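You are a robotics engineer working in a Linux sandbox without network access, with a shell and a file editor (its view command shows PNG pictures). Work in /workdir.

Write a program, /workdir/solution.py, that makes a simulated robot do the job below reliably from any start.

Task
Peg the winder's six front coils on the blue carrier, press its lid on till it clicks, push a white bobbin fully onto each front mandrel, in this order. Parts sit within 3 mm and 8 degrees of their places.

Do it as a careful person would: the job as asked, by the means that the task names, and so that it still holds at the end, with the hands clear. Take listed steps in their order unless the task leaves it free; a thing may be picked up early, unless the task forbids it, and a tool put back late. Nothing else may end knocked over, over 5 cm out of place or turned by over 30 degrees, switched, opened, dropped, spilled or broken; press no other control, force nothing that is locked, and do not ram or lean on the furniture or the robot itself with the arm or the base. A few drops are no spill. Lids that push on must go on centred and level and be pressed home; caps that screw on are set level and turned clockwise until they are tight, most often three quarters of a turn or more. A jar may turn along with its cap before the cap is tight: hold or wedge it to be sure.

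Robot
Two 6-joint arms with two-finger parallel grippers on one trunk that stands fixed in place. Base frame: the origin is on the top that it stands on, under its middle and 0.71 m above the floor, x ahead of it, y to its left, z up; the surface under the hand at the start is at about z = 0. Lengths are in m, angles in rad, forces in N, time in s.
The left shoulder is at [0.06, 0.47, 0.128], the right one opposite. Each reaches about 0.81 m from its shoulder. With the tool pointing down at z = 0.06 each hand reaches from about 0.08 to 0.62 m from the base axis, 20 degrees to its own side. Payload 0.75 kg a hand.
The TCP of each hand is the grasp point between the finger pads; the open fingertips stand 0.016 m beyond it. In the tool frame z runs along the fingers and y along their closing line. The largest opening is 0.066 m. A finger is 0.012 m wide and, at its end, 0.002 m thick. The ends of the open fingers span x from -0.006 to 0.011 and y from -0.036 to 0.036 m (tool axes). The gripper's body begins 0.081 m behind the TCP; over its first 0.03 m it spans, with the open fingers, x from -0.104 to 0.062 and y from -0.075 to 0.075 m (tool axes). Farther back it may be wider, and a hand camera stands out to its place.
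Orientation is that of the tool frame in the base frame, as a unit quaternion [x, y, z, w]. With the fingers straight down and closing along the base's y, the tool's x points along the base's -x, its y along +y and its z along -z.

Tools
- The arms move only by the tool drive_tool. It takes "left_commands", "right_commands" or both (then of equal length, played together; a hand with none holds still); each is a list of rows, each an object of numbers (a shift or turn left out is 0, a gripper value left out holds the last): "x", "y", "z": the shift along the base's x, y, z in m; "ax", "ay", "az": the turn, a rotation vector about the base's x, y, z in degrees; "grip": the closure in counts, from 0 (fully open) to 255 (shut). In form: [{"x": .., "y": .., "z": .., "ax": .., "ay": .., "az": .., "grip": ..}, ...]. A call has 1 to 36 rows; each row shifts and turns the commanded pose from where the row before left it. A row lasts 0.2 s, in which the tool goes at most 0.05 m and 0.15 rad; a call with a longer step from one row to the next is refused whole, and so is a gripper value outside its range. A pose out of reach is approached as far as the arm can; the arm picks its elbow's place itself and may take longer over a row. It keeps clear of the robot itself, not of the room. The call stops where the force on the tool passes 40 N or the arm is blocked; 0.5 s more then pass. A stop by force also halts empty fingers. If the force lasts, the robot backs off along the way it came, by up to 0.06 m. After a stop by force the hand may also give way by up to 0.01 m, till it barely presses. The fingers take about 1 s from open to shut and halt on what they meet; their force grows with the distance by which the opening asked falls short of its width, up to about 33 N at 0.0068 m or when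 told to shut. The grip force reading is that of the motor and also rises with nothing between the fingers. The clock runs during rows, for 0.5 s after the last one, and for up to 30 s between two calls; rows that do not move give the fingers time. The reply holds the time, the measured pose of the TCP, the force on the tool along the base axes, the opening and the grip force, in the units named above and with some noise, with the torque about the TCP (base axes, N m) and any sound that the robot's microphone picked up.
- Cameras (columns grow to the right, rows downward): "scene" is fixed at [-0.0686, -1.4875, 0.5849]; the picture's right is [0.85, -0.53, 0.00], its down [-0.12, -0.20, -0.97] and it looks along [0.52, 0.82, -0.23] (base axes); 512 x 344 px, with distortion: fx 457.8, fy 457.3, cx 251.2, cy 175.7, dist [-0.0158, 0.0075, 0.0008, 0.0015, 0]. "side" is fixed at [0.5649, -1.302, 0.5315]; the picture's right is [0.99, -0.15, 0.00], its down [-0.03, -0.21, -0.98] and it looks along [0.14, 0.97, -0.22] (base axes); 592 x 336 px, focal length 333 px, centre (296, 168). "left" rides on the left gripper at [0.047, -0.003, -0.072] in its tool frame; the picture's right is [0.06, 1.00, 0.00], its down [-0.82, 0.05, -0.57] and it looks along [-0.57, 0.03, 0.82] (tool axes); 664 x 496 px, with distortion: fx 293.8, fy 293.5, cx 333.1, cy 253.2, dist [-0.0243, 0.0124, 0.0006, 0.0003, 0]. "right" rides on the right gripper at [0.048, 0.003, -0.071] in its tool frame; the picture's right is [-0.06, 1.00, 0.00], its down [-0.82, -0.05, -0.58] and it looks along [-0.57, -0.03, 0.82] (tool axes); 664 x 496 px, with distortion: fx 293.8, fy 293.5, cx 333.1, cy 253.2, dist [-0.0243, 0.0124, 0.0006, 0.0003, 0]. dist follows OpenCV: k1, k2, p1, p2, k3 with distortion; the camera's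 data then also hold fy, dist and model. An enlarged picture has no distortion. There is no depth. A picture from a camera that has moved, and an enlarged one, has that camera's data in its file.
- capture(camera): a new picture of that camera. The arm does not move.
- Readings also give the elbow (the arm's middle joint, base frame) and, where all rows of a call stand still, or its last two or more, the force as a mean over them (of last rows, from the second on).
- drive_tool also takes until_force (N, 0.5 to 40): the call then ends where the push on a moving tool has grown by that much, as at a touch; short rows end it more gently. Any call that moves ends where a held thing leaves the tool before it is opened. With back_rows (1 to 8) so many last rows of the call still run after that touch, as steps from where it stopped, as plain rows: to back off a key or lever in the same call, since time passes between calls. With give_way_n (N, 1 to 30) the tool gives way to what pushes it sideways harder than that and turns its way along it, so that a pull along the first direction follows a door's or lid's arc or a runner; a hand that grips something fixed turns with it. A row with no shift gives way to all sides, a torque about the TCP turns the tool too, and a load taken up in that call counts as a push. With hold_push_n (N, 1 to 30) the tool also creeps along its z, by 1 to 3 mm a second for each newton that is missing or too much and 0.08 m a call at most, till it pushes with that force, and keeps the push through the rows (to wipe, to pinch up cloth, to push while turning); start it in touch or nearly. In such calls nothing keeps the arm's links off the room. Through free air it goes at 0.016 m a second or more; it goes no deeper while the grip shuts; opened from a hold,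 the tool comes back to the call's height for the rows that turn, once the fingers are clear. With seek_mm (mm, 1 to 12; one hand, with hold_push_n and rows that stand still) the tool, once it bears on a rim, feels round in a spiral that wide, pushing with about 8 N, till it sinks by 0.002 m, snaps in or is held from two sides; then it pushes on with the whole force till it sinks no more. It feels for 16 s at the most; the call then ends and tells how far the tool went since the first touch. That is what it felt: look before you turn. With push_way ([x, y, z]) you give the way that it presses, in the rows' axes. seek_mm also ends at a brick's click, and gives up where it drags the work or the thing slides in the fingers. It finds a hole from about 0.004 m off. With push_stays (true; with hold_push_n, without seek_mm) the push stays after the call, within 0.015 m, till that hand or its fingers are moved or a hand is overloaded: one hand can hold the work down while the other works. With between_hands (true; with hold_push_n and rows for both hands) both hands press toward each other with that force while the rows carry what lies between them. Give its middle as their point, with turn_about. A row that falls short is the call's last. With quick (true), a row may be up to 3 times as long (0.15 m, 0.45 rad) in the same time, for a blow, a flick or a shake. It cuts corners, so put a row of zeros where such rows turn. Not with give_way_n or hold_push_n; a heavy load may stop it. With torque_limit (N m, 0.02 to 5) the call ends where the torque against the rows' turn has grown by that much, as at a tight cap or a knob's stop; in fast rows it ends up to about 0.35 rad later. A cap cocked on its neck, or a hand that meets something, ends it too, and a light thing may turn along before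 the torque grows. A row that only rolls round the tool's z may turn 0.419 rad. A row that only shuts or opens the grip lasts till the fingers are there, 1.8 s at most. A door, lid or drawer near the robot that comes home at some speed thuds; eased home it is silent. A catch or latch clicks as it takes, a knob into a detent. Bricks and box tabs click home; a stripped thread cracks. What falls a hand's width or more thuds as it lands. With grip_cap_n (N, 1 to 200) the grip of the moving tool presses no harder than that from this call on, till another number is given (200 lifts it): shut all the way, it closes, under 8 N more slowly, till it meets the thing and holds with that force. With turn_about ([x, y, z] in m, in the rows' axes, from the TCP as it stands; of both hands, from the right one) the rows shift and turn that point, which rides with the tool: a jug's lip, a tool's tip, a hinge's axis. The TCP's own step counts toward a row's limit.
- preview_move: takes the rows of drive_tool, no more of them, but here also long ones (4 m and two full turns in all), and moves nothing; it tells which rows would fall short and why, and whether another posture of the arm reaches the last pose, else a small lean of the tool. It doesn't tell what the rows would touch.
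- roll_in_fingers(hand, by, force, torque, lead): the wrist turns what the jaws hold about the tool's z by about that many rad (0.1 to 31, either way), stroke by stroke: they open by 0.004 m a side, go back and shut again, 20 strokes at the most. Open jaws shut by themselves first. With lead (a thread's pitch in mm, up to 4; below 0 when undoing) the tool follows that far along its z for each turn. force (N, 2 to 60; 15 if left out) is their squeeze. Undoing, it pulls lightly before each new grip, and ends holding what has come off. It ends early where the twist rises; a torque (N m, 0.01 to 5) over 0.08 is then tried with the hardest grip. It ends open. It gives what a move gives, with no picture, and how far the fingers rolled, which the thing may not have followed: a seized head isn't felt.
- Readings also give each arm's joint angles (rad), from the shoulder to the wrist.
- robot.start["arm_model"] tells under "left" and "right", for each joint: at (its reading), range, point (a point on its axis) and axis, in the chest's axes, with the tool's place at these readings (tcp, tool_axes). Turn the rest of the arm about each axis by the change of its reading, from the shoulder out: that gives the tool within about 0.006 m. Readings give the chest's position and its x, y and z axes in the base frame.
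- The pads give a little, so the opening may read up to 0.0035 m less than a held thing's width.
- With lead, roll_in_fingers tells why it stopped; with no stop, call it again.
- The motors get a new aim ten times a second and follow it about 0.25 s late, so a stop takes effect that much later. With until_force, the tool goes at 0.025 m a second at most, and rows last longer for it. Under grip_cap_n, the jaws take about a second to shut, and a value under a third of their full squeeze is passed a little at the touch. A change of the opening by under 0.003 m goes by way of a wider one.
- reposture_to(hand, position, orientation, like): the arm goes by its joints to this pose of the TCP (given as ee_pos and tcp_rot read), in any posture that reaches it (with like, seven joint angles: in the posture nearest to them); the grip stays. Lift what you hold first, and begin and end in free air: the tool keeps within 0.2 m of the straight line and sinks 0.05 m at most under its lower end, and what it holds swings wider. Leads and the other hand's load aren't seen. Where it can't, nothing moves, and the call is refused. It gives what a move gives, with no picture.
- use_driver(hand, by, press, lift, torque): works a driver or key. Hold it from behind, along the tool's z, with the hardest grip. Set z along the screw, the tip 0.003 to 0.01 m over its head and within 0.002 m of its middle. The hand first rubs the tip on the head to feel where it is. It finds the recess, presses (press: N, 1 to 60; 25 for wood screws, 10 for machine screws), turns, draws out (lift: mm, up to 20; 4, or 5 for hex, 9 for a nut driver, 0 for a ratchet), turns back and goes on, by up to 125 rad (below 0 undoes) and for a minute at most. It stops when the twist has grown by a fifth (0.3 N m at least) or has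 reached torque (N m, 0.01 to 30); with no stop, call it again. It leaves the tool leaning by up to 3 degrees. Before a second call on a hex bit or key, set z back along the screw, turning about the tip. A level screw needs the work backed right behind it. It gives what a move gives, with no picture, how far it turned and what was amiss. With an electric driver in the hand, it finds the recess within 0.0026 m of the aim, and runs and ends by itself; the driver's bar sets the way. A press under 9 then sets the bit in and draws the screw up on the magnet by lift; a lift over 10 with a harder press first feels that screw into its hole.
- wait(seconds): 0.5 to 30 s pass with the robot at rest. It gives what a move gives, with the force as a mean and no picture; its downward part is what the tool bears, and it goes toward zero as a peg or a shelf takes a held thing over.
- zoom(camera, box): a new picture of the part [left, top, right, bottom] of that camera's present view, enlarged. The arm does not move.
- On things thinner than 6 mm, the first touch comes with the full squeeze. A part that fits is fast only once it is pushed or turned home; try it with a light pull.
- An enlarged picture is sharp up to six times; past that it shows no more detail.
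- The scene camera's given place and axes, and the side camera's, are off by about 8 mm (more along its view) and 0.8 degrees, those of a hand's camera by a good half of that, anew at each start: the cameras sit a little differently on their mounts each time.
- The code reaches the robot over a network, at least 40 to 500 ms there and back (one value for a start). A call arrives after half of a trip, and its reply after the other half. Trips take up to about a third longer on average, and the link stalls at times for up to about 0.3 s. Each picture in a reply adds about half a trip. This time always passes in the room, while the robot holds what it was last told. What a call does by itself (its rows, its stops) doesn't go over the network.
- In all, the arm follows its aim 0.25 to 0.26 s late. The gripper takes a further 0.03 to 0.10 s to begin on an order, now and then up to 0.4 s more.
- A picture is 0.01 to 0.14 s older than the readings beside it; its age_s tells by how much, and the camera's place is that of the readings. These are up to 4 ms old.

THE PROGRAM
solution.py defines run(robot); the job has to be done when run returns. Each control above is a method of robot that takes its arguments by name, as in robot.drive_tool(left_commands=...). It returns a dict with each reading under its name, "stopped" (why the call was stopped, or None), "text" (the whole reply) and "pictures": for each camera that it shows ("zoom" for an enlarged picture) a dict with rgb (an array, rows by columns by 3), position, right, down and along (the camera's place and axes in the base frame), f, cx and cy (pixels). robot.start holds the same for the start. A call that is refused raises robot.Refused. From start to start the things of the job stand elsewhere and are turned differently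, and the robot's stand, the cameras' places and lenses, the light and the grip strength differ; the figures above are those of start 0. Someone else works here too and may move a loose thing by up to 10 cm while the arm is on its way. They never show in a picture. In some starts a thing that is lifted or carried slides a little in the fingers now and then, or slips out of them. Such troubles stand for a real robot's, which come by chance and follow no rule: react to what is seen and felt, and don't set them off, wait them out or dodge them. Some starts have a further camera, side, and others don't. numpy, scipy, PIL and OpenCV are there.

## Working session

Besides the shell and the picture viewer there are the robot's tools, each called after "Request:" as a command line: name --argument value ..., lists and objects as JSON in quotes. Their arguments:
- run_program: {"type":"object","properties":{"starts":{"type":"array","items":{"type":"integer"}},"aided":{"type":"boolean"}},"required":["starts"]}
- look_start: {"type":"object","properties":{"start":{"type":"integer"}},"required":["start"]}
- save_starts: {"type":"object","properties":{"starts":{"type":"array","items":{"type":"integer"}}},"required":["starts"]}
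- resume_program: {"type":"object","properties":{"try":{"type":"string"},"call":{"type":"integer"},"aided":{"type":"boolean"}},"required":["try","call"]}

Start 0 reads:
time_s: 0.0
left_ee_pos: [0.3008, 0.4711, 0.3564]
left_tcp_rot: [0.0, 1.0, 0.0, -0.008]
left_wrist_force: [0.8, 0.6, 0.4]
left_wrist_torque: [0.01, 0.01, -0.01]
left_width: 0.0659
left_grip_force: 0.0
left_joint angles: [-0.005, -0.291, 0.0, 1.438, 0.0, 2.012, -0.007]
left_elbow: [0.0304, 0.4714, 0.4324]
right_ee_pos: [0.2765, -0.3629, 0.3622]
right_tcp_rot: [-0.001, 1.0, -0.004, -0.008]
right_wrist_force: [-0.1, -0.1, 0.2]
right_wrist_torque: [-0.03, -0.01, 0.03]
right_width: 0.0661
right_grip_force: 0.1
right_joint angles: [0.461, -0.279, 0.0, 1.407, -0.002, 2.033, 0.457]
right_elbow: [0.0378, -0.4789, 0.4326]
chest position: [0.0, 0.0001, 0.128]
chest axes: [[1.0, -0.0002, 0.0], [0.0002, 1.0, 0.0], [0.0, 0.0, 1.0]]
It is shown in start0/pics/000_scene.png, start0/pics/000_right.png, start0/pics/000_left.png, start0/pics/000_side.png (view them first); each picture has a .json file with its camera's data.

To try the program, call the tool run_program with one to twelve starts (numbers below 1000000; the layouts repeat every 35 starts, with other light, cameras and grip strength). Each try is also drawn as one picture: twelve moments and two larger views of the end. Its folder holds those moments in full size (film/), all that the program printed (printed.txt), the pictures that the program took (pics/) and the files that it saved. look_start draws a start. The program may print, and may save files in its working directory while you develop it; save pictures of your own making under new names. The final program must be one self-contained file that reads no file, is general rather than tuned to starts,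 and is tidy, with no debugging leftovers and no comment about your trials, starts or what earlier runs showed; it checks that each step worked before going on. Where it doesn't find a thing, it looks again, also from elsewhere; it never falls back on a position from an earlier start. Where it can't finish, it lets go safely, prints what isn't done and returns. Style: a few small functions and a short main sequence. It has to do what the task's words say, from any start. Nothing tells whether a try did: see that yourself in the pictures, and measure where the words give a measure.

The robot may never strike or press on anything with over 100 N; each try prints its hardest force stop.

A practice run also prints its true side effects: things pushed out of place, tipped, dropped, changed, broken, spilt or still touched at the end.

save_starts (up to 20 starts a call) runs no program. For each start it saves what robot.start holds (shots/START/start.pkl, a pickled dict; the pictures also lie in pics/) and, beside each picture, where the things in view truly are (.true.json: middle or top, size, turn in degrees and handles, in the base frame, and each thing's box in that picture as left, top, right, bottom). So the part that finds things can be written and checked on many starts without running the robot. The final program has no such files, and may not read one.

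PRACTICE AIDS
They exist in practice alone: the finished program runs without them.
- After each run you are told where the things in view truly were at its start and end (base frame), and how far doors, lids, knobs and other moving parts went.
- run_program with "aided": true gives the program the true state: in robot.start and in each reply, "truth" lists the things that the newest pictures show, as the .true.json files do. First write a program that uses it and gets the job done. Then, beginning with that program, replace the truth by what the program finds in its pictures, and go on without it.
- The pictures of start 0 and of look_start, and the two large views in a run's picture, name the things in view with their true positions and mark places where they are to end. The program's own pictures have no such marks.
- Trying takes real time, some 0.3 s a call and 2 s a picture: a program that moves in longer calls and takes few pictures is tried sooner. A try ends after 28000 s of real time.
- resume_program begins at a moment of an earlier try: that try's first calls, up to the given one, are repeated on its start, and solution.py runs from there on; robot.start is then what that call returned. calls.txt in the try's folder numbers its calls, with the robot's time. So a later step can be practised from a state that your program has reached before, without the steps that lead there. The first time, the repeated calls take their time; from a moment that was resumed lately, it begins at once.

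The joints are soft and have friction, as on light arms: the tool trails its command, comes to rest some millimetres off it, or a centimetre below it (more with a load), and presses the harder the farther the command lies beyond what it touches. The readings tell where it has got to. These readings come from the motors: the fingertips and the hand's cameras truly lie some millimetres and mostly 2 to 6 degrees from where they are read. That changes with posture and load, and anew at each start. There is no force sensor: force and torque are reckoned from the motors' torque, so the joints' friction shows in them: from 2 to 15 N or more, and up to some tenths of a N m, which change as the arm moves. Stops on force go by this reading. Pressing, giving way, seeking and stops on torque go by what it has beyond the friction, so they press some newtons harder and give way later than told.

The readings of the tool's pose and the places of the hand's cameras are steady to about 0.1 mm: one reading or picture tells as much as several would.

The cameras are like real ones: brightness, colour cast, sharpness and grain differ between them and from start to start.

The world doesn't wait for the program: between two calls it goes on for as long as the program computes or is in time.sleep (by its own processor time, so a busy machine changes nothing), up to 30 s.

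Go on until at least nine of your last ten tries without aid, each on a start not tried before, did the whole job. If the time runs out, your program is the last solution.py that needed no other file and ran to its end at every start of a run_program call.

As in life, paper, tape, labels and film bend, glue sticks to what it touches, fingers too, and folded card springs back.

```bash
cd /workdir; ls -laR . | head -60; cat start0/pics/*.json; nproc; free -g; python3 -c "import cv2, scipy, numpy; print(cv2.__version__, scipy.__version__, numpy.__version__)"
```

```text
.:
total 16
drwxr-xr-x  4 agent agent 4096 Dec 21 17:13 .
drwxr-xr-x 22 root  root  4096 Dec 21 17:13 ..
drwxr-xr-x  2 agent agent 4096 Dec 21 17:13 pics
drwxr-xr-x  3 agent agent 4096 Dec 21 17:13 start0

./pics:
total 8
drwxr-xr-x 2 agent agent 4096 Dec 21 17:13 .
drwxr-xr-x 4 agent agent 4096 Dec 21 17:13 ..

./start0:
total 12
drwxr-xr-x 3 agent agent 4096 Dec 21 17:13 .
drwxr-xr-x 4 agent agent 4096 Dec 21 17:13 ..
drwxr-xr-x 2 agent agent 4096 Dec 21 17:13 pics

./start0/pics:
total 1336
drwxr-xr-x 2 agent agent   4096 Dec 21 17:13 .
drwxr-xr-x 3 agent agent   4096 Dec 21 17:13 ..
-rw-r--r-- 1 agent agent    275 Jan  1  1970 000_left.json
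-rw-r--r-- 1 agent agent 384853 Jan  1  1970 000_left.png
-rw-r--r-- 1 agent agent    278 Jan  1  1970 000_right.json
-rw-r--r-- 1 agent agent 425984 Jan  1  1970 000_right.png
-rw-r--r-- 1 agent agent    276 Jan  1  1970 000_scene.json
-rw-r--r-- 1 agent agent 245500 Jan  1  1970 000_scene.png
-rw-r--r-- 1 agent agent    196 Jan  1  1970 000_side.json
-rw-r--r-- 1 agent agent 284083 Jan  1  1970 000_side.png
{"position": [0.2552, 0.4679, 0.4279], "right": [-0.0594, 0.9982, 0.0016], "down": [0.8255, 0.0482, 0.5623], "along": [0.5613, 0.0347, -0.827], "f": 293.8, "cx": 333.1, "cy": 253.2, "fy": 293.5, "dist": [-0.0243, 0.0124, 0.0006, 0.0003, 0], "model": "radial", "age_s": 0.027}{"position": [0.2299, -0.3587, 0.4336], "right": [0.0586, 0.9982, -0.0087], "down": [0.8247, -0.0435, 0.564], "along": [0.5626, -0.0403, -0.8257], "f": 293.8, "cx": 333.1, "cy": 253.2, "fy": 293.5, "dist": [-0.0243, 0.0124, 0.0006, 0.0003, 0], "model": "radial", "age_s": 0.029}{"position": [-0.0686, -1.4875, 0.5849], "right": [0.8461, -0.533, 0.0], "down": [-0.1229, -0.195, -0.9731], "along": [0.5187, 0.8233, -0.2305], "f": 457.8, "cx": 251.2, "cy": 175.7, "fy": 457.3, "dist": [-0.0158, 0.0075, 0.0008, 0.0015, 0], "model": "radial", "age_s": 0.101}{"position": [0.5649, -1.302, 0.5315], "right": [0.9891, -0.147, 0.0], "down": [-0.0319, -0.2144, -0.9762], "along": [0.1435, 0.9656, -0.2168], "f": 332.8, "cx": 296.0, "cy": 168.0, "age_s": 0.09}2
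               total        used        free      shared  buff/cache   available
Mem:               3           0           3           0           0           3
Swap:              0           0           0
4.12.0 1.16.1 2.3.5
```

View /workdir/start0/pics/000_scene.png

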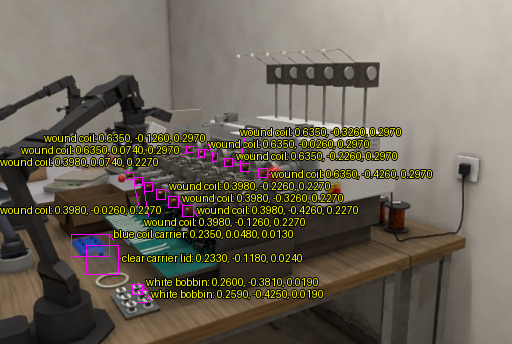

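View /workdir/start0/pics/000_right.png

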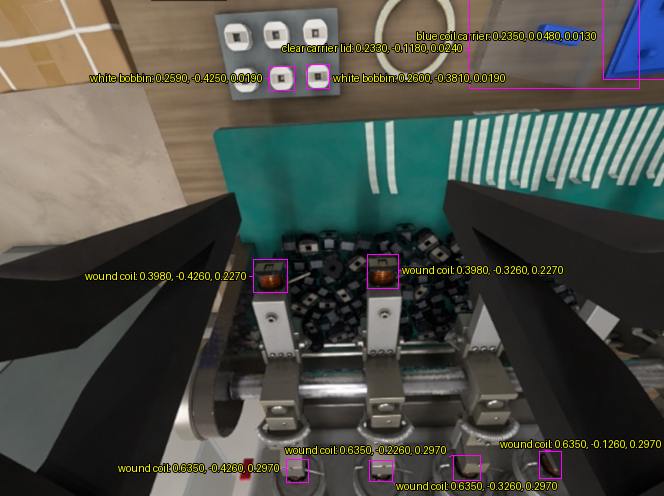

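View /workdir/start0/pics/000_left.png

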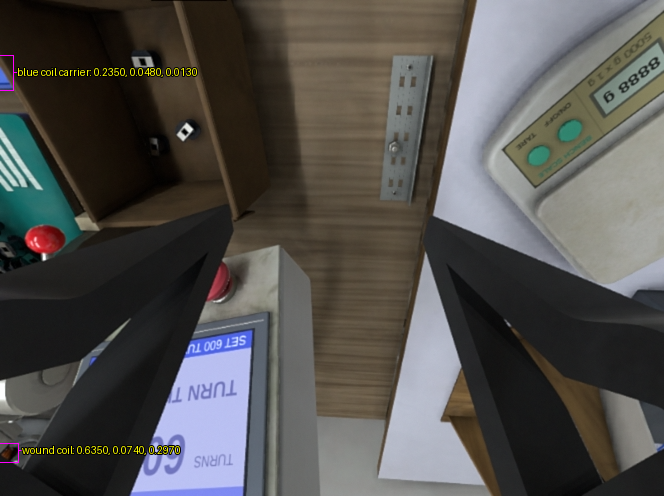

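View /workdir/start0/pics/000_side.png

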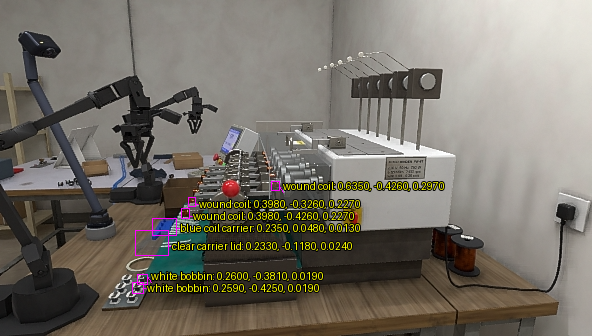

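Request:
save_starts --starts '[0,1,2,3,4,5,6,7,8,9,10,11,12,13,14,15,16,17,18,19]'

```text
shots/0: start.pkl, pics/000_scene.true.json, pics/000_right.true.json, pics/000_left.true.json, pics/000_side.true.json
shots/1: start.pkl, pics/000_scene.true.json, pics/000_right.true.json, pics/000_left.true.json, pics/000_side.true.json
shots/2: start.pkl, pics/000_scene.true.json, pics/000_right.true.json, pics/000_left.true.json, pics/000_side.true.json
shots/3: start.pkl, pics/000_scene.true.json, pics/000_right.true.json, pics/000_left.true.json, pics/000_side.true.json
shots/4: start.pkl, pics/000_scene.true.json, pics/000_right.true.json, pics/000_left.true.json, pics/000_side.true.json
shots/5: start.pkl, pics/000_scene.true.json, pics/000_right.true.json, pics/000_left.true.json, pics/000_side.true.json
shots/6: start.pkl, pics/000_scene.true.json, pics/000_right.true.json, pics/000_left.true.json, pics/000_side.true.json
shots/7: start.pkl, pics/000_scene.true.json, pics/000_right.true.json, pics/000_left.true.json, pics/000_side.true.json
shots/8: start.pkl, pics/000_scene.true.json, pics/000_right.true.json, pics/000_left.true.json, pics/000_side.true.json
shots/9: start.pkl, pics/000_scene.true.json, pics/000_right.true.json, pics/000_left.true.json, pics/000_side.true.json
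shots/10: start.pkl, pics/000_scene.true.json, pics/000_right.true.json, pics/000_left.true.json, pics/000_side.true.json
shots/11: start.pkl, pics/000_scene.true.json, pics/000_right.true.json, pics/000_left.true.json, pics/000_side.true.json
shots/12: start.pkl, pics/000_scene.true.json, pics/000_right.true.json, pics/000_left.true.json, pics/000_side.true.json
shots/13: start.pkl, pics/000_scene.true.json, pics/000_right.true.json, pics/000_left.true.json, pics/000_side.true.json
shots/14: start.pkl, pics/000_scene.true.json, pics/000_right.true.json, pics/000_left.true.json, pics/000_side.true.json
shots/15: start.pkl, pics/000_scene.true.json, pics/000_right.true.json, pics/000_left.true.json, pics/000_side.true.json
shots/16: start.pkl, pics/000_scene.true.json, pics/000_right.true.json, pics/000_left.true.json, pics/000_side.true.json
shots/17: start.pkl, pics/000_scene.true.json, pics/000_right.true.json, pics/000_left.true.json, pics/000_side.true.json
shots/18: start.pkl, pics/000_scene.true.json, pics/000_right.true.json, pics/000_left.true.json, pics/000_side.true.json
shots/19: start.pkl, pics/000_scene.true.json, pics/000_right.true.json, pics/000_left.true.json, pics/000_side.true.json
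```

Request:
look_start --start 1

```text
time_s: 0.0
left_ee_pos: [0.301, 0.4693, 0.3567]
left_tcp_rot: [0.0, 1.0, 0.001, -0.008]
left_wrist_force: [-0.2, 0.3, 0.7]
left_wrist_torque: [0.02, 0.0, 0.0]
left_width: 0.0661
left_grip_force: 0.1
left_joint angles: [0.005, -0.291, 0.0, 1.436, -0.002, 2.014, 0.002]
left_elbow: [0.0335, 0.4709, 0.4363]
right_ee_pos: [0.289, -0.3042, 0.3617]
right_tcp_rot: [0.001, 1.0, -0.005, -0.007]
right_wrist_force: [0.0, 0.9, 0.9]
right_wrist_torque: [-0.01, -0.03, 0.02]
right_width: 0.0658
right_grip_force: 0.0
right_joint angles: [0.628, -0.147, 0.0, 1.276, 0.0, 2.03, 0.628]
right_elbow: [0.0707, -0.4607, 0.4355]
chest position: [-0.0, -0.0, 0.1279]
chest axes: [[1.0, -0.0002, 0.0], [0.0002, 1.0, 0.0], [0.0, 0.0, 1.0]]
pictures: runs/002_start1/pics/000_scene.png, runs/002_start1/pics/000_right.png, runs/002_start1/pics/000_left.png, runs/002_start1/pics/000_side.png
```

```bash
cd /workdir; ls shots/0 shots/0/pics; python3 -c "
import json,pickle
for c in ['scene','right','left','side']:
    d=json.load(open(f'shots/0/pics/000_{c}.true.json'))
    print(c, type(d))
    if isinstance(d,dict):
        for k,v in d.items():
            if isinstance(v,list):
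                print(k)
                for x in v: print('  ',x)
            else: print(k,v)
    else:
        for x in d: print('  ',x)
s=pickle.load(open('shots/0/start.pkl','rb'))
for k,v in s.items():
    if k=='pictures': print(k,{c:list(p.keys()) for c,p in v.items()})
    else: print(k,v)
"
```

```text
shots/0:
pics
start.pkl

shots/0/pics:
000_left.json
000_left.png
000_left.true.json
000_right.json
000_right.png
000_right.true.json
000_scene.json
000_scene.png
000_scene.true.json
000_side.json
000_side.png
000_side.true.json
scene <class 'dict'>
time_s 0.0
things
   {'name': 'blue coil carrier', 'centre': [0.235, 0.048, 0.013], 'size': [0.142, 0.09, 0.026], 'yaw': -88.0, 'tilt': 0, 'foot_top_z': [0.0, 0.026], 'box': [71, 234, 109, 256]}
   {'name': 'wound coil', 'centre': [0.398, 0.074, 0.227], 'size': [0.026, 0.024, 0.019], 'yaw': -90.0, 'tilt': 90, 'foot_top_z': [0.215, 0.239], 'box': [125, 172, 133, 179]}
   {'name': 'wound coil', 'centre': [0.398, -0.026, 0.227], 'size': [0.026, 0.024, 0.019], 'yaw': -90.0, 'tilt': 90, 'foot_top_z': [0.215, 0.239], 'box': [134, 177, 142, 185]}
   {'name': 'wound coil', 'centre': [0.398, -0.126, 0.227], 'size': [0.026, 0.024, 0.019], 'yaw': -90.0, 'tilt': 90, 'foot_top_z': [0.215, 0.239], 'box': [144, 182, 152, 191]}
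   {'name': 'wound coil', 'centre': [0.398, -0.226, 0.227], 'size': [0.026, 0.024, 0.019], 'yaw': -90.0, 'tilt': 90, 'foot_top_z': [0.215, 0.239], 'box': [156, 189, 165, 199]}
   {'name': 'wound coil', 'centre': [0.398, -0.326, 0.227], 'size': [0.026, 0.024, 0.019], 'yaw': -90.0, 'tilt': 90, 'foot_top_z': [0.215, 0.239], 'box': [168, 196, 178, 207]}
   {'name': 'wound coil', 'centre': [0.398, -0.426, 0.227], 'size': [0.026, 0.024, 0.019], 'yaw': -90.0, 'tilt': 90, 'foot_top_z': [0.215, 0.239], 'box': [182, 205, 193, 216]}
   {'name': 'clear carrier lid', 'centre': [0.233, -0.118, 0.024], 'size': [0.138, 0.086, 0.047], 'yaw': -101.0, 'tilt': 0, 'foot_top_z': [0.0, 0.047], 'box': [86, 245, 118, 274]}
   {'name': 'wound coil', 'centre': [0.635, 0.074, 0.297], 'size': [0.026, 0.024, 0.019], 'yaw': -90.0, 'tilt': 90, 'foot_top_z': [0.285, 0.309], 'box': [186, 146, 193, 152]}
   {'name': 'wound coil', 'centre': [0.635, -0.026, 0.297], 'size': [0.026, 0.024, 0.019], 'yaw': -90.0, 'tilt': 90, 'foot_top_z': [0.285, 0.309], 'box': [198, 149, 204, 157]}
   {'name': 'wound coil', 'centre': [0.635, -0.126, 0.297], 'size': [0.026, 0.024, 0.019], 'yaw': -90.0, 'tilt': 90, 'foot_top_z': [0.285, 0.309], 'box': [212, 153, 217, 161]}
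   {'name': 'wound coil', 'centre': [0.635, -0.226, 0.297], 'size': [0.026, 0.024, 0.019], 'yaw': -90.0, 'tilt': 90, 'foot_top_z': [0.285, 0.309], 'box': [224, 158, 232, 166]}
   {'name': 'wound coil', 'centre': [0.635, -0.326, 0.297], 'size': [0.026, 0.024, 0.019], 'yaw': -90.0, 'tilt': 90, 'foot_top_z': [0.285, 0.309], 'box': [240, 163, 249, 171]}
   {'name': 'wound coil', 'centre': [0.635, -0.426, 0.297], 'size': [0.026, 0.024, 0.019], 'yaw': -90.0, 'tilt': 90, 'foot_top_z': [0.285, 0.309], 'box': [258, 168, 267, 177]}
   {'name': 'white bobbin', 'centre': [0.26, -0.381, 0.019], 'size': [0.026, 0.024, 0.019], 'yaw': -91.0, 'tilt': 0, 'foot_top_z': [0.009, 0.028], 'box': [132, 284, 142, 294]}
   {'name': 'white bobbin', 'centre': [0.259, -0.425, 0.019], 'size': [0.026, 0.024, 0.019], 'yaw': -91.0, 'tilt': 0, 'foot_top_z': [0.009, 0.028], 'box': [137, 290, 147, 302]}
right <class 'dict'>
time_s 0.0
things
   {'name': 'blue coil carrier', 'centre': [0.235, 0.048, 0.013], 'size': [0.142, 0.09, 0.026], 'yaw': -88.0, 'tilt': 0, 'foot_top_z': [0.0, 0.026], 'box': [603, -4, 677, 79]}
   {'name': 'wound coil', 'centre': [0.398, 0.074, 0.227], 'size': [0.026, 0.024, 0.019], 'yaw': -90.0, 'tilt': 90, 'foot_top_z': [0.215, 0.239]}
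   {'name': 'wound coil', 'centre': [0.398, -0.026, 0.227], 'size': [0.026, 0.024, 0.019], 'yaw': -90.0, 'tilt': 90, 'foot_top_z': [0.215, 0.239]}
   {'name': 'wound coil', 'centre': [0.398, -0.126, 0.227], 'size': [0.026, 0.024, 0.019], 'yaw': -90.0, 'tilt': 90, 'foot_top_z': [0.215, 0.239]}
   {'name': 'wound coil', 'centre': [0.398, -0.226, 0.227], 'size': [0.026, 0.024, 0.019], 'yaw': -90.0, 'tilt': 90, 'foot_top_z': [0.215, 0.239]}
   {'name': 'wound coil', 'centre': [0.398, -0.326, 0.227], 'size': [0.026, 0.024, 0.019], 'yaw': -90.0, 'tilt': 90, 'foot_top_z': [0.215, 0.239], 'box': [367, 254, 398, 288]}
   {'name': 'wound coil', 'centre': [0.398, -0.426, 0.227], 'size': [0.026, 0.024, 0.019], 'yaw': -90.0, 'tilt': 90, 'foot_top_z': [0.215, 0.239], 'box': [253, 259, 287, 292]}
   {'name': 'clear carrier lid', 'centre': [0.233, -0.118, 0.024], 'size': [0.138, 0.086, 0.047], 'yaw': -101.0, 'tilt': 0, 'foot_top_z': [0.0, 0.047], 'box': [469, -2, 639, 88]}
   {'name': 'wound coil', 'centre': [0.635, 0.074, 0.297], 'size': [0.026, 0.024, 0.019], 'yaw': -90.0, 'tilt': 90, 'foot_top_z': [0.285, 0.309]}
   {'name': 'wound coil', 'centre': [0.635, -0.026, 0.297], 'size': [0.026, 0.024, 0.019], 'yaw': -90.0, 'tilt': 90, 'foot_top_z': [0.285, 0.309]}
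   {'name': 'wound coil', 'centre': [0.635, -0.126, 0.297], 'size': [0.026, 0.024, 0.019], 'yaw': -90.0, 'tilt': 90, 'foot_top_z': [0.285, 0.309], 'box': [539, 451, 561, 478]}
   {'name': 'wound coil', 'centre': [0.635, -0.226, 0.297], 'size': [0.026, 0.024, 0.019], 'yaw': -90.0, 'tilt': 90, 'foot_top_z': [0.285, 0.309], 'box': [453, 455, 480, 480]}
   {'name': 'wound coil', 'centre': [0.635, -0.326, 0.297], 'size': [0.026, 0.024, 0.019], 'yaw': -90.0, 'tilt': 90, 'foot_top_z': [0.285, 0.309], 'box': [369, 460, 392, 481]}
   {'name': 'wound coil', 'centre': [0.635, -0.426, 0.297], 'size': [0.026, 0.024, 0.019], 'yaw': -90.0, 'tilt': 90, 'foot_top_z': [0.285, 0.309], 'box': [286, 459, 308, 482]}
   {'name': 'white bobbin', 'centre': [0.26, -0.381, 0.019], 'size': [0.026, 0.024, 0.019], 'yaw': -91.0, 'tilt': 0, 'foot_top_z': [0.009, 0.028], 'box': [307, 64, 329, 88]}
   {'name': 'white bobbin', 'centre': [0.259, -0.425, 0.019], 'size': [0.026, 0.024, 0.019], 'yaw': -91.0, 'tilt': 0, 'foot_top_z': [0.009, 0.028], 'box': [269, 66, 294, 90]}
left <class 'dict'>
time_s 0.0
things
   {'name': 'blue coil carrier', 'centre': [0.235, 0.048, 0.013], 'size': [0.142, 0.09, 0.026], 'yaw': -88.0, 'tilt': 0, 'foot_top_z': [0.0, 0.026], 'box': [-8, 55, 13, 90]}
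   {'name': 'wound coil', 'centre': [0.398, 0.074, 0.227], 'size': [0.026, 0.024, 0.019], 'yaw': -90.0, 'tilt': 90, 'foot_top_z': [0.215, 0.239]}
   {'name': 'wound coil', 'centre': [0.398, -0.026, 0.227], 'size': [0.026, 0.024, 0.019], 'yaw': -90.0, 'tilt': 90, 'foot_top_z': [0.215, 0.239]}
   {'name': 'wound coil', 'centre': [0.398, -0.126, 0.227], 'size': [0.026, 0.024, 0.019], 'yaw': -90.0, 'tilt': 90, 'foot_top_z': [0.215, 0.239]}
   {'name': 'wound coil', 'centre': [0.398, -0.226, 0.227], 'size': [0.026, 0.024, 0.019], 'yaw': -90.0, 'tilt': 90, 'foot_top_z': [0.215, 0.239]}
   {'name': 'wound coil', 'centre': [0.398, -0.326, 0.227], 'size': [0.026, 0.024, 0.019], 'yaw': -90.0, 'tilt': 90, 'foot_top_z': [0.215, 0.239]}
   {'name': 'wound coil', 'centre': [0.398, -0.426, 0.227], 'size': [0.026, 0.024, 0.019], 'yaw': -90.0, 'tilt': 90, 'foot_top_z': [0.215, 0.239]}
   {'name': 'clear carrier lid', 'centre': [0.233, -0.118, 0.024], 'size': [0.138, 0.086, 0.047], 'yaw': -101.0, 'tilt': 0, 'foot_top_z': [0.0, 0.047]}
   {'name': 'wound coil', 'centre': [0.635, 0.074, 0.297], 'size': [0.026, 0.024, 0.019], 'yaw': -90.0, 'tilt': 90, 'foot_top_z': [0.285, 0.309], 'box': [-1, 443, 18, 462]}
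   {'name': 'wound coil', 'centre': [0.635, -0.026, 0.297], 'size': [0.026, 0.024, 0.019], 'yaw': -90.0, 'tilt': 90, 'foot_top_z': [0.285, 0.309]}
   {'name': 'wound coil', 'centre': [0.635, -0.126, 0.297], 'size': [0.026, 0.024, 0.019], 'yaw': -90.0, 'tilt': 90, 'foot_top_z': [0.285, 0.309]}
   {'name': 'wound coil', 'centre': [0.635, -0.226, 0.297], 'size': [0.026, 0.024, 0.019], 'yaw': -90.0, 'tilt': 90, 'foot_top_z': [0.285, 0.309]}
   {'name': 'wound coil', 'centre': [0.635, -0.326, 0.297], 'size': [0.026, 0.024, 0.019], 'yaw': -90.0, 'tilt': 90, 'foot_top_z': [0.285, 0.309]}
   {'name': 'wound coil', 'centre': [0.635, -0.426, 0.297], 'size': [0.026, 0.024, 0.019], 'yaw': -90.0, 'tilt': 90, 'foot_top_z': [0.285, 0.309]}
   {'name': 'white bobbin', 'centre': [0.26, -0.381, 0.019], 'size': [0.026, 0.024, 0.019], 'yaw': -91.0, 'tilt': 0, 'foot_top_z': [0.009, 0.028]}
   {'name': 'white bobbin', 'centre': [0.259, -0.425, 0.019], 'size': [0.026, 0.024, 0.019], 'yaw': -91.0, 'tilt': 0, 'foot_top_z': [0.009, 0.028]}
side <class 'dict'>
time_s 0.0
things
   {'name': 'blue coil carrier', 'centre': [0.235, 0.048, 0.013], 'size': [0.142, 0.09, 0.026], 'yaw': -88.0, 'tilt': 0, 'foot_top_z': [0.0, 0.026], 'box': [152, 218, 176, 235]}
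   {'name': 'wound coil', 'centre': [0.398, 0.074, 0.227], 'size': [0.026, 0.024, 0.019], 'yaw': -90.0, 'tilt': 90, 'foot_top_z': [0.215, 0.239]}
   {'name': 'wound coil', 'centre': [0.398, -0.026, 0.227], 'size': [0.026, 0.024, 0.019], 'yaw': -90.0, 'tilt': 90, 'foot_top_z': [0.215, 0.239]}
   {'name': 'wound coil', 'centre': [0.398, -0.126, 0.227], 'size': [0.026, 0.024, 0.019], 'yaw': -90.0, 'tilt': 90, 'foot_top_z': [0.215, 0.239]}
   {'name': 'wound coil', 'centre': [0.398, -0.226, 0.227], 'size': [0.026, 0.024, 0.019], 'yaw': -90.0, 'tilt': 90, 'foot_top_z': [0.215, 0.239]}
   {'name': 'wound coil', 'centre': [0.398, -0.326, 0.227], 'size': [0.026, 0.024, 0.019], 'yaw': -90.0, 'tilt': 90, 'foot_top_z': [0.215, 0.239], 'box': [188, 197, 195, 206]}
   {'name': 'wound coil', 'centre': [0.398, -0.426, 0.227], 'size': [0.026, 0.024, 0.019], 'yaw': -90.0, 'tilt': 90, 'foot_top_z': [0.215, 0.239], 'box': [181, 208, 189, 218]}
   {'name': 'clear carrier lid', 'centre': [0.233, -0.118, 0.024], 'size': [0.138, 0.086, 0.047], 'yaw': -101.0, 'tilt': 0, 'foot_top_z': [0.0, 0.047], 'box': [135, 230, 168, 255]}
   {'name': 'wound coil', 'centre': [0.635, 0.074, 0.297], 'size': [0.026, 0.024, 0.019], 'yaw': -90.0, 'tilt': 90, 'foot_top_z': [0.285, 0.309]}
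   {'name': 'wound coil', 'centre': [0.635, -0.026, 0.297], 'size': [0.026, 0.024, 0.019], 'yaw': -90.0, 'tilt': 90, 'foot_top_z': [0.285, 0.309]}
   {'name': 'wound coil', 'centre': [0.635, -0.126, 0.297], 'size': [0.026, 0.024, 0.019], 'yaw': -90.0, 'tilt': 90, 'foot_top_z': [0.285, 0.309]}
   {'name': 'wound coil', 'centre': [0.635, -0.226, 0.297], 'size': [0.026, 0.024, 0.019], 'yaw': -90.0, 'tilt': 90, 'foot_top_z': [0.285, 0.309]}
   {'name': 'wound coil', 'centre': [0.635, -0.326, 0.297], 'size': [0.026, 0.024, 0.019], 'yaw': -90.0, 'tilt': 90, 'foot_top_z': [0.285, 0.309]}
   {'name': 'wound coil', 'centre': [0.635, -0.426, 0.297], 'size': [0.026, 0.024, 0.019], 'yaw': -90.0, 'tilt': 90, 'foot_top_z': [0.285, 0.309], 'box': [271, 181, 279, 190]}
   {'name': 'white bobbin', 'centre': [0.26, -0.381, 0.019], 'size': [0.026, 0.024, 0.019], 'yaw': -91.0, 'tilt': 0, 'foot_top_z': [0.009, 0.028], 'box': [137, 274, 147, 284]}
   {'name': 'white bobbin', 'centre': [0.259, -0.425, 0.019], 'size': [0.026, 0.024, 0.019], 'yaw': -91.0, 'tilt': 0, 'foot_top_z': [0.009, 0.028], 'box': [132, 282, 143, 293]}
stopped None
text time_s: 0.0
left_ee_pos: [0.3008, 0.4711, 0.3564]
left_tcp_rot: [0.0, 1.0, 0.0, -0.008]
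left_wrist_force: [0.8, 0.6, 0.4]
left_wrist_torque: [0.01, 0.01, -0.01]
left_width: 0.0659
left_grip_force: 0.0
left_joint angles: [-0.005, -0.291, 0.0, 1.438, 0.0, 2.012, -0.007]
left_elbow: [0.0304, 0.4714, 0.4324]
right_ee_pos: [0.2765, -0.3629, 0.3622]
right_tcp_rot: [-0.001, 1.0, -0.004, -0.008]
right_wrist_force: [-0.1, -0.1, 0.2]
right_wrist_torque: [-0.03, -0.01, 0.03]
right_width: 0.0661
right_grip_force: 0.1
right_joint angles: [0.461, -0.279, 0.0, 1.407, -0.002, 2.033, 0.457]
right_elbow: [0.0378, -0.4789, 0.4326]
chest position: [0.0, 0.0001, 0.128]
chest axes: [[1.0, -0.0002, 0.0], [0.0002, 1.0, 0.0], [0.0, 0.0, 1.0]]
time_s 0.0
left_ee_pos [0.3008, 0.4711, 0.3564]
left_tcp_rot [0.0, 1.0, 0.0, -0.008]
left_wrist_force [0.8, 0.6, 0.4]
left_wrist_torque [0.01, 0.01, -0.01]
left_width 0.0659
left_grip_force 0.0
left_joint angles [-0.005, -0.291, 0.0, 1.438, 0.0, 2.012, -0.007]
left_elbow [0.0304, 0.4714, 0.4324]
right_ee_pos [0.2765, -0.3629, 0.3622]
right_tcp_rot [-0.001, 1.0, -0.004, -0.008]
right_wrist_force [-0.1, -0.1, 0.2]
right_wrist_torque [-0.03, -0.01, 0.03]
right_width 0.0661
right_grip_force 0.1
right_joint angles [0.461, -0.279, 0.0, 1.407, -0.002, 2.033, 0.457]
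right_elbow [0.0378, -0.4789, 0.4326]
chest position [0.0, 0.0001, 0.128]
chest axes [[1.0, -0.0002, 0.0], [0.0002, 1.0, 0.0], [0.0, 0.0, 1.0]]
pictures {'scene': ['position', 'right', 'down', 'along', 'f', 'cx', 'cy', 'fy', 'dist', 'model', 'age_s', 'rgb'], 'right': ['position', 'right', 'down', 'along', 'f', 'cx', 'cy', 'fy', 'dist', 'model', 'age_s', 'rgb'], 'left': ['position', 'right', 'down', 'along', 'f', 'cx', 'cy', 'fy', 'dist', 'model', 'age_s', 'rgb'], 'side': ['position', 'right', 'down', 'along', 'f', 'cx', 'cy', 'age_s', 'rgb']}
arm_model {'left': {'at': [-0.00541, -0.29217, 0.0, 1.43815, 0.00017, 2.01271, -0.00628], 'range': [[-3.05433, 3.05433], [-1.81514, 1.22173], [0.0, 0.0], [0.03491, 3.10669], [-3.05433, 3.05433], [-1.8326, 2.19911], [-3.05433, 3.05433]], 'point': [[0.06, 0.47, -0.048], [0.06, 0.47, 0.0], [0.06, 0.47, 0.0], [0.0306, 0.4698, 0.3045], [0.2128, 0.4708, 0.3869], [0.3039, 0.4713, 0.4281], [0.3021, 0.4713, 0.3234]], 'axis': [[0.0, 0.0, -1.0], [-0.0053, 1.0, 0.0], [0.0, 0.0, 0.0], [-0.0053, 1.0, 0.0], [-0.9111, -0.0049, -0.4122], [-0.0053, 1.0, -0.0001], [0.017, 0.0002, 0.9999]], 'slides': [False, False, False, False, False, False, False], 'tcp': [0.3006, 0.4713, 0.2284], 'tool_axes': [[-0.9999, 0.0003, 0.0162], [0.0002, 1.0, -0.0002], [-0.0162, -0.0002, -0.9999]]}, 'right': {'at': [0.46042, -0.28013, 0.0, 1.40604, -0.00105, 2.03366, 0.45763], 'range': [[-3.05433, 3.05433], [-1.81514, 1.22173], [0.0, 0.0], [0.03491, 3.10669], [-3.05433, 3.05433], [-1.8326, 2.19911], [-3.05433, 3.05433]], 'point': [[0.06, -0.47, -0.048], [0.06, -0.47, 0.0], [0.06, -0.47, 0.0], [0.037, -0.4814, 0.3048], [0.1987, -0.4012, 0.3909], [0.2796, -0.3611, 0.4339], [0.2779, -0.362, 0.3292]], 'axis': [[0.0, 0.0, 1.0], [-0.4443, 0.8959, 0.0], [0.0, 0.0, 0.0], [-0.4443, 0.8959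, 0.0], [0.8087, 0.4011, 0.4303], [-0.4439, 0.8961, -0.0009], [-0.0158, -0.0089, -0.9998]], 'slides': [False, False, False, False, False, False, False], 'tcp': [0.2765, -0.3629, 0.2342], 'tool_axes': [[-0.9999, -0.0014, 0.015], [-0.0016, 1.0, -0.0088], [-0.015, -0.0089, -0.9998]]}}
```

```bash
cd /workdir; python3 -c "
import json,pickle
for s in range(20):
    seen={}
    for c in ['scene','right','left','side']:
        try: d=json.load(open(f'shots/{s}/pics/000_{c}.true.json'))
        except: continue
        for x in d['things']: seen[(x['name'],tuple(x['centre']))]=x
    st=pickle.load(open(f'shots/{s}/start.pkl','rb'))
    print('START',s,'R',st['right_ee_pos'],'L',st['left_ee_pos'],list(st['pictures']), st['chest position'], st['pictures']['right']['f'], st['pictures']['right']['rgb'].shape)
    co=[k[1] for k in seen if k[0]=='wound coil' and k[1][0]<0.55]
    print('   coils',co[0],co[-1],len(co), [v['yaw'] for k,v in seen.items() if k[0]=='wound coil'][0], [v['size'] for k,v in seen.items() if k[0]=='wound coil'][0])
    for k,v in seen.items():
        if k[0]!='wound coil': print('   ',k,v['yaw'],v['size'])
"
python3 -c "
from PIL import Image
for c,nm in [('right','R'),('scene','S'),('left','L')]:
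    ims=[Image.open(f'/workdir/shots/{s}/pics/000_{c}.png') for s in range(6)]
    W=Image.new('RGB',(664*3,496*2))
    for i,im in enumerate(ims): W.paste(im,((i%3)*664,(i//3)*496))
    W.save(f'/tmp/m{nm}.png')
"
```

```text
START 0 R [0.2765, -0.3629, 0.3622] L [0.3008, 0.4711, 0.3564] ['scene', 'right', 'left', 'side'] [0.0, 0.0001, 0.128] 293.8 (496, 664, 3)
   coils (0.398, 0.074, 0.227) (0.398, -0.426, 0.227) 6 -90.0 [0.026, 0.024, 0.019]
    ('blue coil carrier', (0.235, 0.048, 0.013)) -88.0 [0.142, 0.09, 0.026]
    ('clear carrier lid', (0.233, -0.118, 0.024)) -101.0 [0.138, 0.086, 0.047]
    ('white bobbin', (0.26, -0.381, 0.019)) -91.0 [0.026, 0.024, 0.019]
    ('white bobbin', (0.259, -0.425, 0.019)) -91.0 [0.026, 0.024, 0.019]
START 1 R [0.289, -0.3042, 0.3617] L [0.301, 0.4693, 0.3567] ['scene', 'right', 'left', 'side'] [-0.0, -0.0, 0.1279] 293.8 (496, 664, 3)
   coils (0.398, 0.124, 0.227) (0.398, -0.376, 0.227) 6 -90.0 [0.026, 0.024, 0.019]
    ('blue coil carrier', (0.223, 0.114, 0.013)) -2.0 [0.142, 0.09, 0.026]
    ('clear carrier lid', (0.236, -0.074, 0.024)) -77.0 [0.138, 0.086, 0.047]
    ('white bobbin', (0.209, -0.362, 0.019)) -58.0 [0.026, 0.024, 0.019]
    ('white bobbin', (0.232, -0.4, 0.019)) -58.0 [0.026, 0.024, 0.019]
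START 2 R [0.2658, -0.3237, 0.3626] L [0.3007, 0.469, 0.3573] ['scene', 'right', 'left', 'side'] [-0.0001, -0.0, 0.1281] 293.8 (496, 664, 3)
   coils (0.448, 0.124, 0.227) (0.448, -0.376, 0.227) 6 -90.0 [0.026, 0.024, 0.019]
    ('blue coil carrier', (0.241, 0.098, 0.013)) -96.0 [0.142, 0.09, 0.026]
    ('clear carrier lid', (0.296, -0.074, 0.024)) -115.0 [0.138, 0.086, 0.047]
    ('white bobbin', (0.295, -0.351, 0.019)) -105.0 [0.026, 0.024, 0.019]
    ('white bobbin', (0.284, -0.393, 0.019)) -105.0 [0.026, 0.024, 0.019]
START 3 R [0.2638, -0.3255, 0.362] L [0.301, 0.4701, 0.3551] ['scene', 'right', 'left', 'side'] [0.0, -0.0, 0.1282] 293.8 (496, 664, 3)
   coils (0.448, 0.124, 0.227) (0.448, -0.376, 0.227) 6 -90.0 [0.026, 0.024, 0.019]
    ('blue coil carrier', (0.25, 0.092, 0.013)) -78.0 [0.142, 0.09, 0.026]
    ('clear carrier lid', (0.316, -0.077, 0.024)) -96.0 [0.138, 0.086, 0.047]
    ('white bobbin', (0.302, -0.33, 0.019)) -101.0 [0.026, 0.024, 0.019]
    ('white bobbin', (0.294, -0.374, 0.019)) -101.0 [0.026, 0.024, 0.019]
START 4 R [0.2997, -0.4026, 0.3622] L [0.3008, 0.4691, 0.3567] ['scene', 'right', 'left', 'side'] [0.0, -0.0, 0.1279] 293.8 (496, 664, 3)
   coils (0.398, 0.124, 0.227) (0.398, -0.376, 0.227) 6 -90.0 [0.026, 0.024, 0.019]
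    ('blue coil carrier', (0.266, 0.086, 0.013)) -90.0 [0.142, 0.09, 0.026]
    ('clear carrier lid', (0.21, -0.075, 0.024)) -90.0 [0.138, 0.086, 0.047]
    ('white bobbin', (0.222, -0.311, 0.019)) -87.0 [0.026, 0.024, 0.019]
    ('white bobbin', (0.224, -0.355, 0.019)) -87.0 [0.026, 0.024, 0.019]
START 5 R [0.2593, -0.3292, 0.3624] L [0.3009, 0.4706, 0.3574] ['scene', 'right', 'left', 'side'] [-0.0001, -0.0, 0.128] 293.8 (496, 664, 3)
   coils (0.448, 0.124, 0.227) (0.448, -0.376, 0.227) 6 -90.0 [0.026, 0.024, 0.019]
    ('blue coil carrier', (0.307, 0.085, 0.013)) -107.0 [0.142, 0.09, 0.026]
    ('clear carrier lid', (0.271, -0.082, 0.024)) -24.0 [0.138, 0.086, 0.047]
    ('white bobbin', (0.307, -0.367, 0.019)) -119.0 [0.026, 0.024, 0.019]
    ('white bobbin', (0.286, -0.405, 0.019)) -119.0 [0.026, 0.024, 0.019]
START 6 R [0.2588, -0.3602, 0.3624] L [0.3013, 0.4695, 0.3571] ['scene', 'right', 'left', 'side'] [-0.0, 0.0001, 0.128] 293.8 (496, 664, 3)
   coils (0.448, 0.124, 0.227) (0.448, -0.376, 0.227) 6 -90.0 [0.026, 0.024, 0.019]
    ('blue coil carrier', (0.311, 0.087, 0.013)) -90.0 [0.142, 0.09, 0.026]
    ('clear carrier lid', (0.283, -0.079, 0.024)) -94.0 [0.138, 0.086, 0.047]
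    ('white bobbin', (0.251, -0.357, 0.019)) -61.0 [0.026, 0.024, 0.019]
    ('white bobbin', (0.273, -0.396, 0.019)) -61.0 [0.026, 0.024, 0.019]
START 7 R [0.2698, -0.4207, 0.363] L [0.3008, 0.4698, 0.3564] ['scene', 'right', 'left', 'side'] [-0.0, -0.0002, 0.1278] 293.8 (496, 664, 3)
   coils (0.448, 0.124, 0.227) (0.448, -0.376, 0.227) 6 -90.0 [0.026, 0.024, 0.019]
    ('blue coil carrier', (0.265, 0.098, 0.013)) -97.0 [0.142, 0.09, 0.026]
    ('clear carrier lid', (0.258, -0.07, 0.024)) -87.0 [0.138, 0.086, 0.047]
    ('white bobbin', (0.297, -0.361, 0.019)) -108.0 [0.026, 0.024, 0.019]
    ('white bobbin', (0.284, -0.403, 0.019)) -108.0 [0.026, 0.024, 0.019]
START 8 R [0.2758, -0.3158, 0.3621] L [0.3011, 0.4701, 0.3566] ['scene', 'right', 'left', 'side'] [0.0001, -0.0, 0.1279] 293.8 (496, 664, 3)
   coils (0.448, 0.124, 0.227) (0.448, -0.376, 0.227) 6 -90.0 [0.026, 0.024, 0.019]
    ('blue coil carrier', (0.221, 0.084, 0.013)) -91.0 [0.142, 0.09, 0.026]
    ('clear carrier lid', (0.268, -0.08, 0.024)) -94.0 [0.138, 0.086, 0.047]
    ('white bobbin', (0.284, -0.326, 0.019)) -106.0 [0.026, 0.024, 0.019]
    ('white bobbin', (0.272, -0.368, 0.019)) -106.0 [0.026, 0.024, 0.019]
START 9 R [0.2856, -0.3063, 0.3615] L [0.3009, 0.4689, 0.357] ['scene', 'right', 'left', 'side'] [-0.0, -0.0001, 0.1281] 293.8 (496, 664, 3)
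   coils (0.448, 0.124, 0.227) (0.448, -0.376, 0.227) 6 -90.0 [0.026, 0.024, 0.019]
    ('blue coil carrier', (0.283, 0.087, 0.013)) -97.0 [0.142, 0.09, 0.026]
    ('clear carrier lid', (0.268, -0.074, 0.024)) -90.0 [0.138, 0.086, 0.047]
    ('white bobbin', (0.259, -0.356, 0.019)) -96.0 [0.026, 0.024, 0.019]
    ('white bobbin', (0.255, -0.4, 0.019)) -96.0 [0.026, 0.024, 0.019]
START 10 R [0.3045, -0.4417, 0.3624] L [0.3011, 0.469, 0.3567] ['scene', 'right', 'left', 'side'] [-0.0001, -0.0001, 0.1279] 293.8 (496, 664, 3)
   coils (0.448, 0.124, 0.227) (0.448, -0.376, 0.227) 6 -90.0 [0.026, 0.024, 0.019]
    ('blue coil carrier', (0.292, 0.095, 0.013)) -105.0 [0.142, 0.09, 0.026]
    ('clear carrier lid', (0.281, -0.077, 0.024)) -82.0 [0.138, 0.086, 0.047]
    ('white bobbin', (0.304, -0.333, 0.019)) -119.0 [0.026, 0.024, 0.019]
    ('white bobbin', (0.283, -0.372, 0.019)) -119.0 [0.026, 0.024, 0.019]
START 11 R [0.2656, -0.3241, 0.3623] L [0.3009, 0.4691, 0.3579] ['scene', 'right', 'left', 'side'] [0.0002, -0.0, 0.128] 293.8 (496, 664, 3)
   coils (0.398, 0.124, 0.227) (0.398, -0.376, 0.227) 6 -90.0 [0.026, 0.024, 0.019]
    ('blue coil carrier', (0.263, 0.094, 0.013)) -79.0 [0.142, 0.09, 0.026]
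    ('clear carrier lid', (0.222, -0.073, 0.024)) -92.0 [0.138, 0.086, 0.047]
    ('white bobbin', (0.263, -0.334, 0.019)) -87.0 [0.026, 0.024, 0.019]
    ('white bobbin', (0.265, -0.378, 0.019)) -87.0 [0.026, 0.024, 0.019]
START 12 R [0.2502, -0.3364, 0.3628] L [0.3004, 0.4696, 0.357] ['scene', 'right', 'left', 'side'] [0.0001, -0.0001, 0.128] 293.8 (496, 664, 3)
   coils (0.448, 0.124, 0.227) (0.448, -0.376, 0.227) 6 -90.0 [0.026, 0.024, 0.019]
    ('blue coil carrier', (0.225, 0.106, 0.013)) 173.0 [0.142, 0.09, 0.026]
    ('clear carrier lid', (0.257, -0.071, 0.024)) -101.0 [0.138, 0.086, 0.047]
    ('white bobbin', (0.327, -0.356, 0.019)) -110.0 [0.026, 0.024, 0.019]
    ('white bobbin', (0.312, -0.397, 0.019)) -110.0 [0.026, 0.024, 0.019]
    ('white bobbin', (0.297, -0.438, 0.019)) -110.0 [0.026, 0.024, 0.019]
START 13 R [0.2782, -0.3136, 0.3619] L [0.301, 0.4703, 0.3565] ['scene', 'right', 'left', 'side'] [0.0001, -0.0, 0.1281] 293.8 (496, 664, 3)
   coils (0.398, 0.074, 0.227) (0.398, -0.426, 0.227) 6 -90.0 [0.026, 0.024, 0.019]
    ('blue coil carrier', (0.209, 0.041, 0.013)) -87.0 [0.142, 0.09, 0.026]
    ('clear carrier lid', (0.263, -0.124, 0.024)) -83.0 [0.138, 0.086, 0.047]
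    ('white bobbin', (0.229, -0.365, 0.019)) -74.0 [0.026, 0.024, 0.019]
    ('white bobbin', (0.241, -0.408, 0.019)) -74.0 [0.026, 0.024, 0.019]
START 14 R [0.2664, -0.4013, 0.363] L [0.3008, 0.4693, 0.3567] ['scene', 'right', 'left', 'side'] [-0.0, -0.0001, 0.128] 293.8 (496, 664, 3)
   coils (0.448, 0.124, 0.227) (0.448, -0.376, 0.227) 6 -90.0 [0.026, 0.024, 0.019]
    ('blue coil carrier', (0.239, 0.096, 0.013)) -105.0 [0.142, 0.09, 0.026]
    ('clear carrier lid', (0.27, -0.075, 0.024)) -90.0 [0.138, 0.086, 0.047]
    ('white bobbin', (0.257, -0.358, 0.019)) -94.0 [0.026, 0.024, 0.019]
    ('white bobbin', (0.254, -0.402, 0.019)) -94.0 [0.026, 0.024, 0.019]
    ('white bobbin', (0.251, -0.445, 0.019)) -94.0 [0.026, 0.024, 0.019]
START 15 R [0.2844, -0.3081, 0.3617] L [0.3009, 0.4695, 0.3569] ['scene', 'right', 'left', 'side'] [0.0001, -0.0, 0.1279] 293.8 (496, 664, 3)
   coils (0.398, 0.124, 0.227) (0.398, -0.376, 0.227) 5 -90.0 [0.026, 0.024, 0.019]
    ('blue coil carrier', (0.27, 0.086, 0.013)) -87.0 [0.142, 0.09, 0.026]
    ('clear carrier lid', (0.225, -0.083, 0.024)) -85.0 [0.138, 0.086, 0.047]
    ('white bobbin', (0.225, -0.342, 0.019)) -68.0 [0.026, 0.024, 0.019]
    ('white bobbin', (0.242, -0.383, 0.019)) -68.0 [0.026, 0.024, 0.019]
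    ('white bobbin', (0.259, -0.423, 0.019)) -68.0 [0.026, 0.024, 0.019]
    ('white bobbin', (0.186, -0.358, 0.019)) -68.0 [0.026, 0.024, 0.019]
START 16 R [0.2869, -0.3053, 0.3618] L [0.3008, 0.4703, 0.3573] ['scene', 'right', 'left', 'side'] [-0.0002, -0.0001, 0.1282] 293.8 (496, 664, 3)
   coils (0.448, 0.124, 0.227) (0.448, -0.376, 0.227) 6 -90.0 [0.026, 0.024, 0.019]
    ('blue coil carrier', (0.253, 0.097, 0.013)) -87.0 [0.142, 0.09, 0.026]
    ('clear carrier lid', (0.282, -0.072, 0.024)) 88.0 [0.138, 0.086, 0.047]
    ('white bobbin', (0.308, -0.352, 0.019)) -93.0 [0.026, 0.024, 0.019]
    ('white bobbin', (0.306, -0.396, 0.019)) -93.0 [0.026, 0.024, 0.019]
    ('white bobbin', (0.304, -0.44, 0.019)) -93.0 [0.026, 0.024, 0.019]
START 17 R [0.2841, -0.3599, 0.362] L [0.3011, 0.4707, 0.3566] ['scene', 'right', 'left', 'side'] [-0.0, -0.0001, 0.1281] 293.8 (496, 664, 3)
   coils (0.448, 0.124, 0.227) (0.448, -0.376, 0.227) 6 -90.0 [0.026, 0.024, 0.019]
    ('blue coil carrier', (0.24, 0.104, 0.013)) -90.0 [0.142, 0.09, 0.026]
    ('clear carrier lid', (0.236, -0.063, 0.024)) -97.0 [0.138, 0.086, 0.047]
    ('white bobbin', (0.296, -0.364, 0.019)) -101.0 [0.026, 0.024, 0.019]
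    ('white bobbin', (0.288, -0.407, 0.019)) -101.0 [0.026, 0.024, 0.019]
START 18 R [0.2583, -0.365, 0.3631] L [0.301, 0.4692, 0.3587] ['scene', 'right', 'left', 'side'] [0.0002, 0.0002, 0.1281] 293.8 (496, 664, 3)
   coils (0.448, 0.124, 0.227) (0.448, -0.376, 0.227) 6 -90.0 [0.026, 0.024, 0.019]
    ('blue coil carrier', (0.244, 0.096, 0.013)) -96.0 [0.142, 0.09, 0.026]
    ('clear carrier lid', (0.252, -0.073, 0.024)) -89.0 [0.138, 0.086, 0.047]
    ('white bobbin', (0.308, -0.337, 0.019)) -113.0 [0.026, 0.024, 0.019]
    ('white bobbin', (0.291, -0.377, 0.019)) -113.0 [0.026, 0.024, 0.019]
    ('white bobbin', (0.273, -0.418, 0.019)) -113.0 [0.026, 0.024, 0.019]
    ('white bobbin', (0.269, -0.32, 0.019)) -113.0 [0.026, 0.024, 0.019]
START 19 R [0.2779, -0.3135, 0.362] L [0.3011, 0.4707, 0.3566] ['scene', 'right', 'left', 'side'] [0.0001, 0.0001, 0.1279] 293.8 (496, 664, 3)
   coils (0.448, 0.124, 0.227) (0.448, -0.376, 0.227) 6 -90.0 [0.026, 0.024, 0.019]
    ('blue coil carrier', (0.258, 0.093, 0.013)) -67.0 [0.142, 0.09, 0.026]
    ('clear carrier lid', (0.276, -0.078, 0.024)) -84.0 [0.138, 0.086, 0.047]
    ('white bobbin', (0.261, -0.318, 0.019)) 17.0 [0.026, 0.024, 0.019]
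    ('white bobbin', (0.26, -0.376, 0.019)) -76.0 [0.026, 0.024, 0.019]
    ('white bobbin', (0.271, -0.419, 0.019)) -76.0 [0.026, 0.024, 0.019]
```

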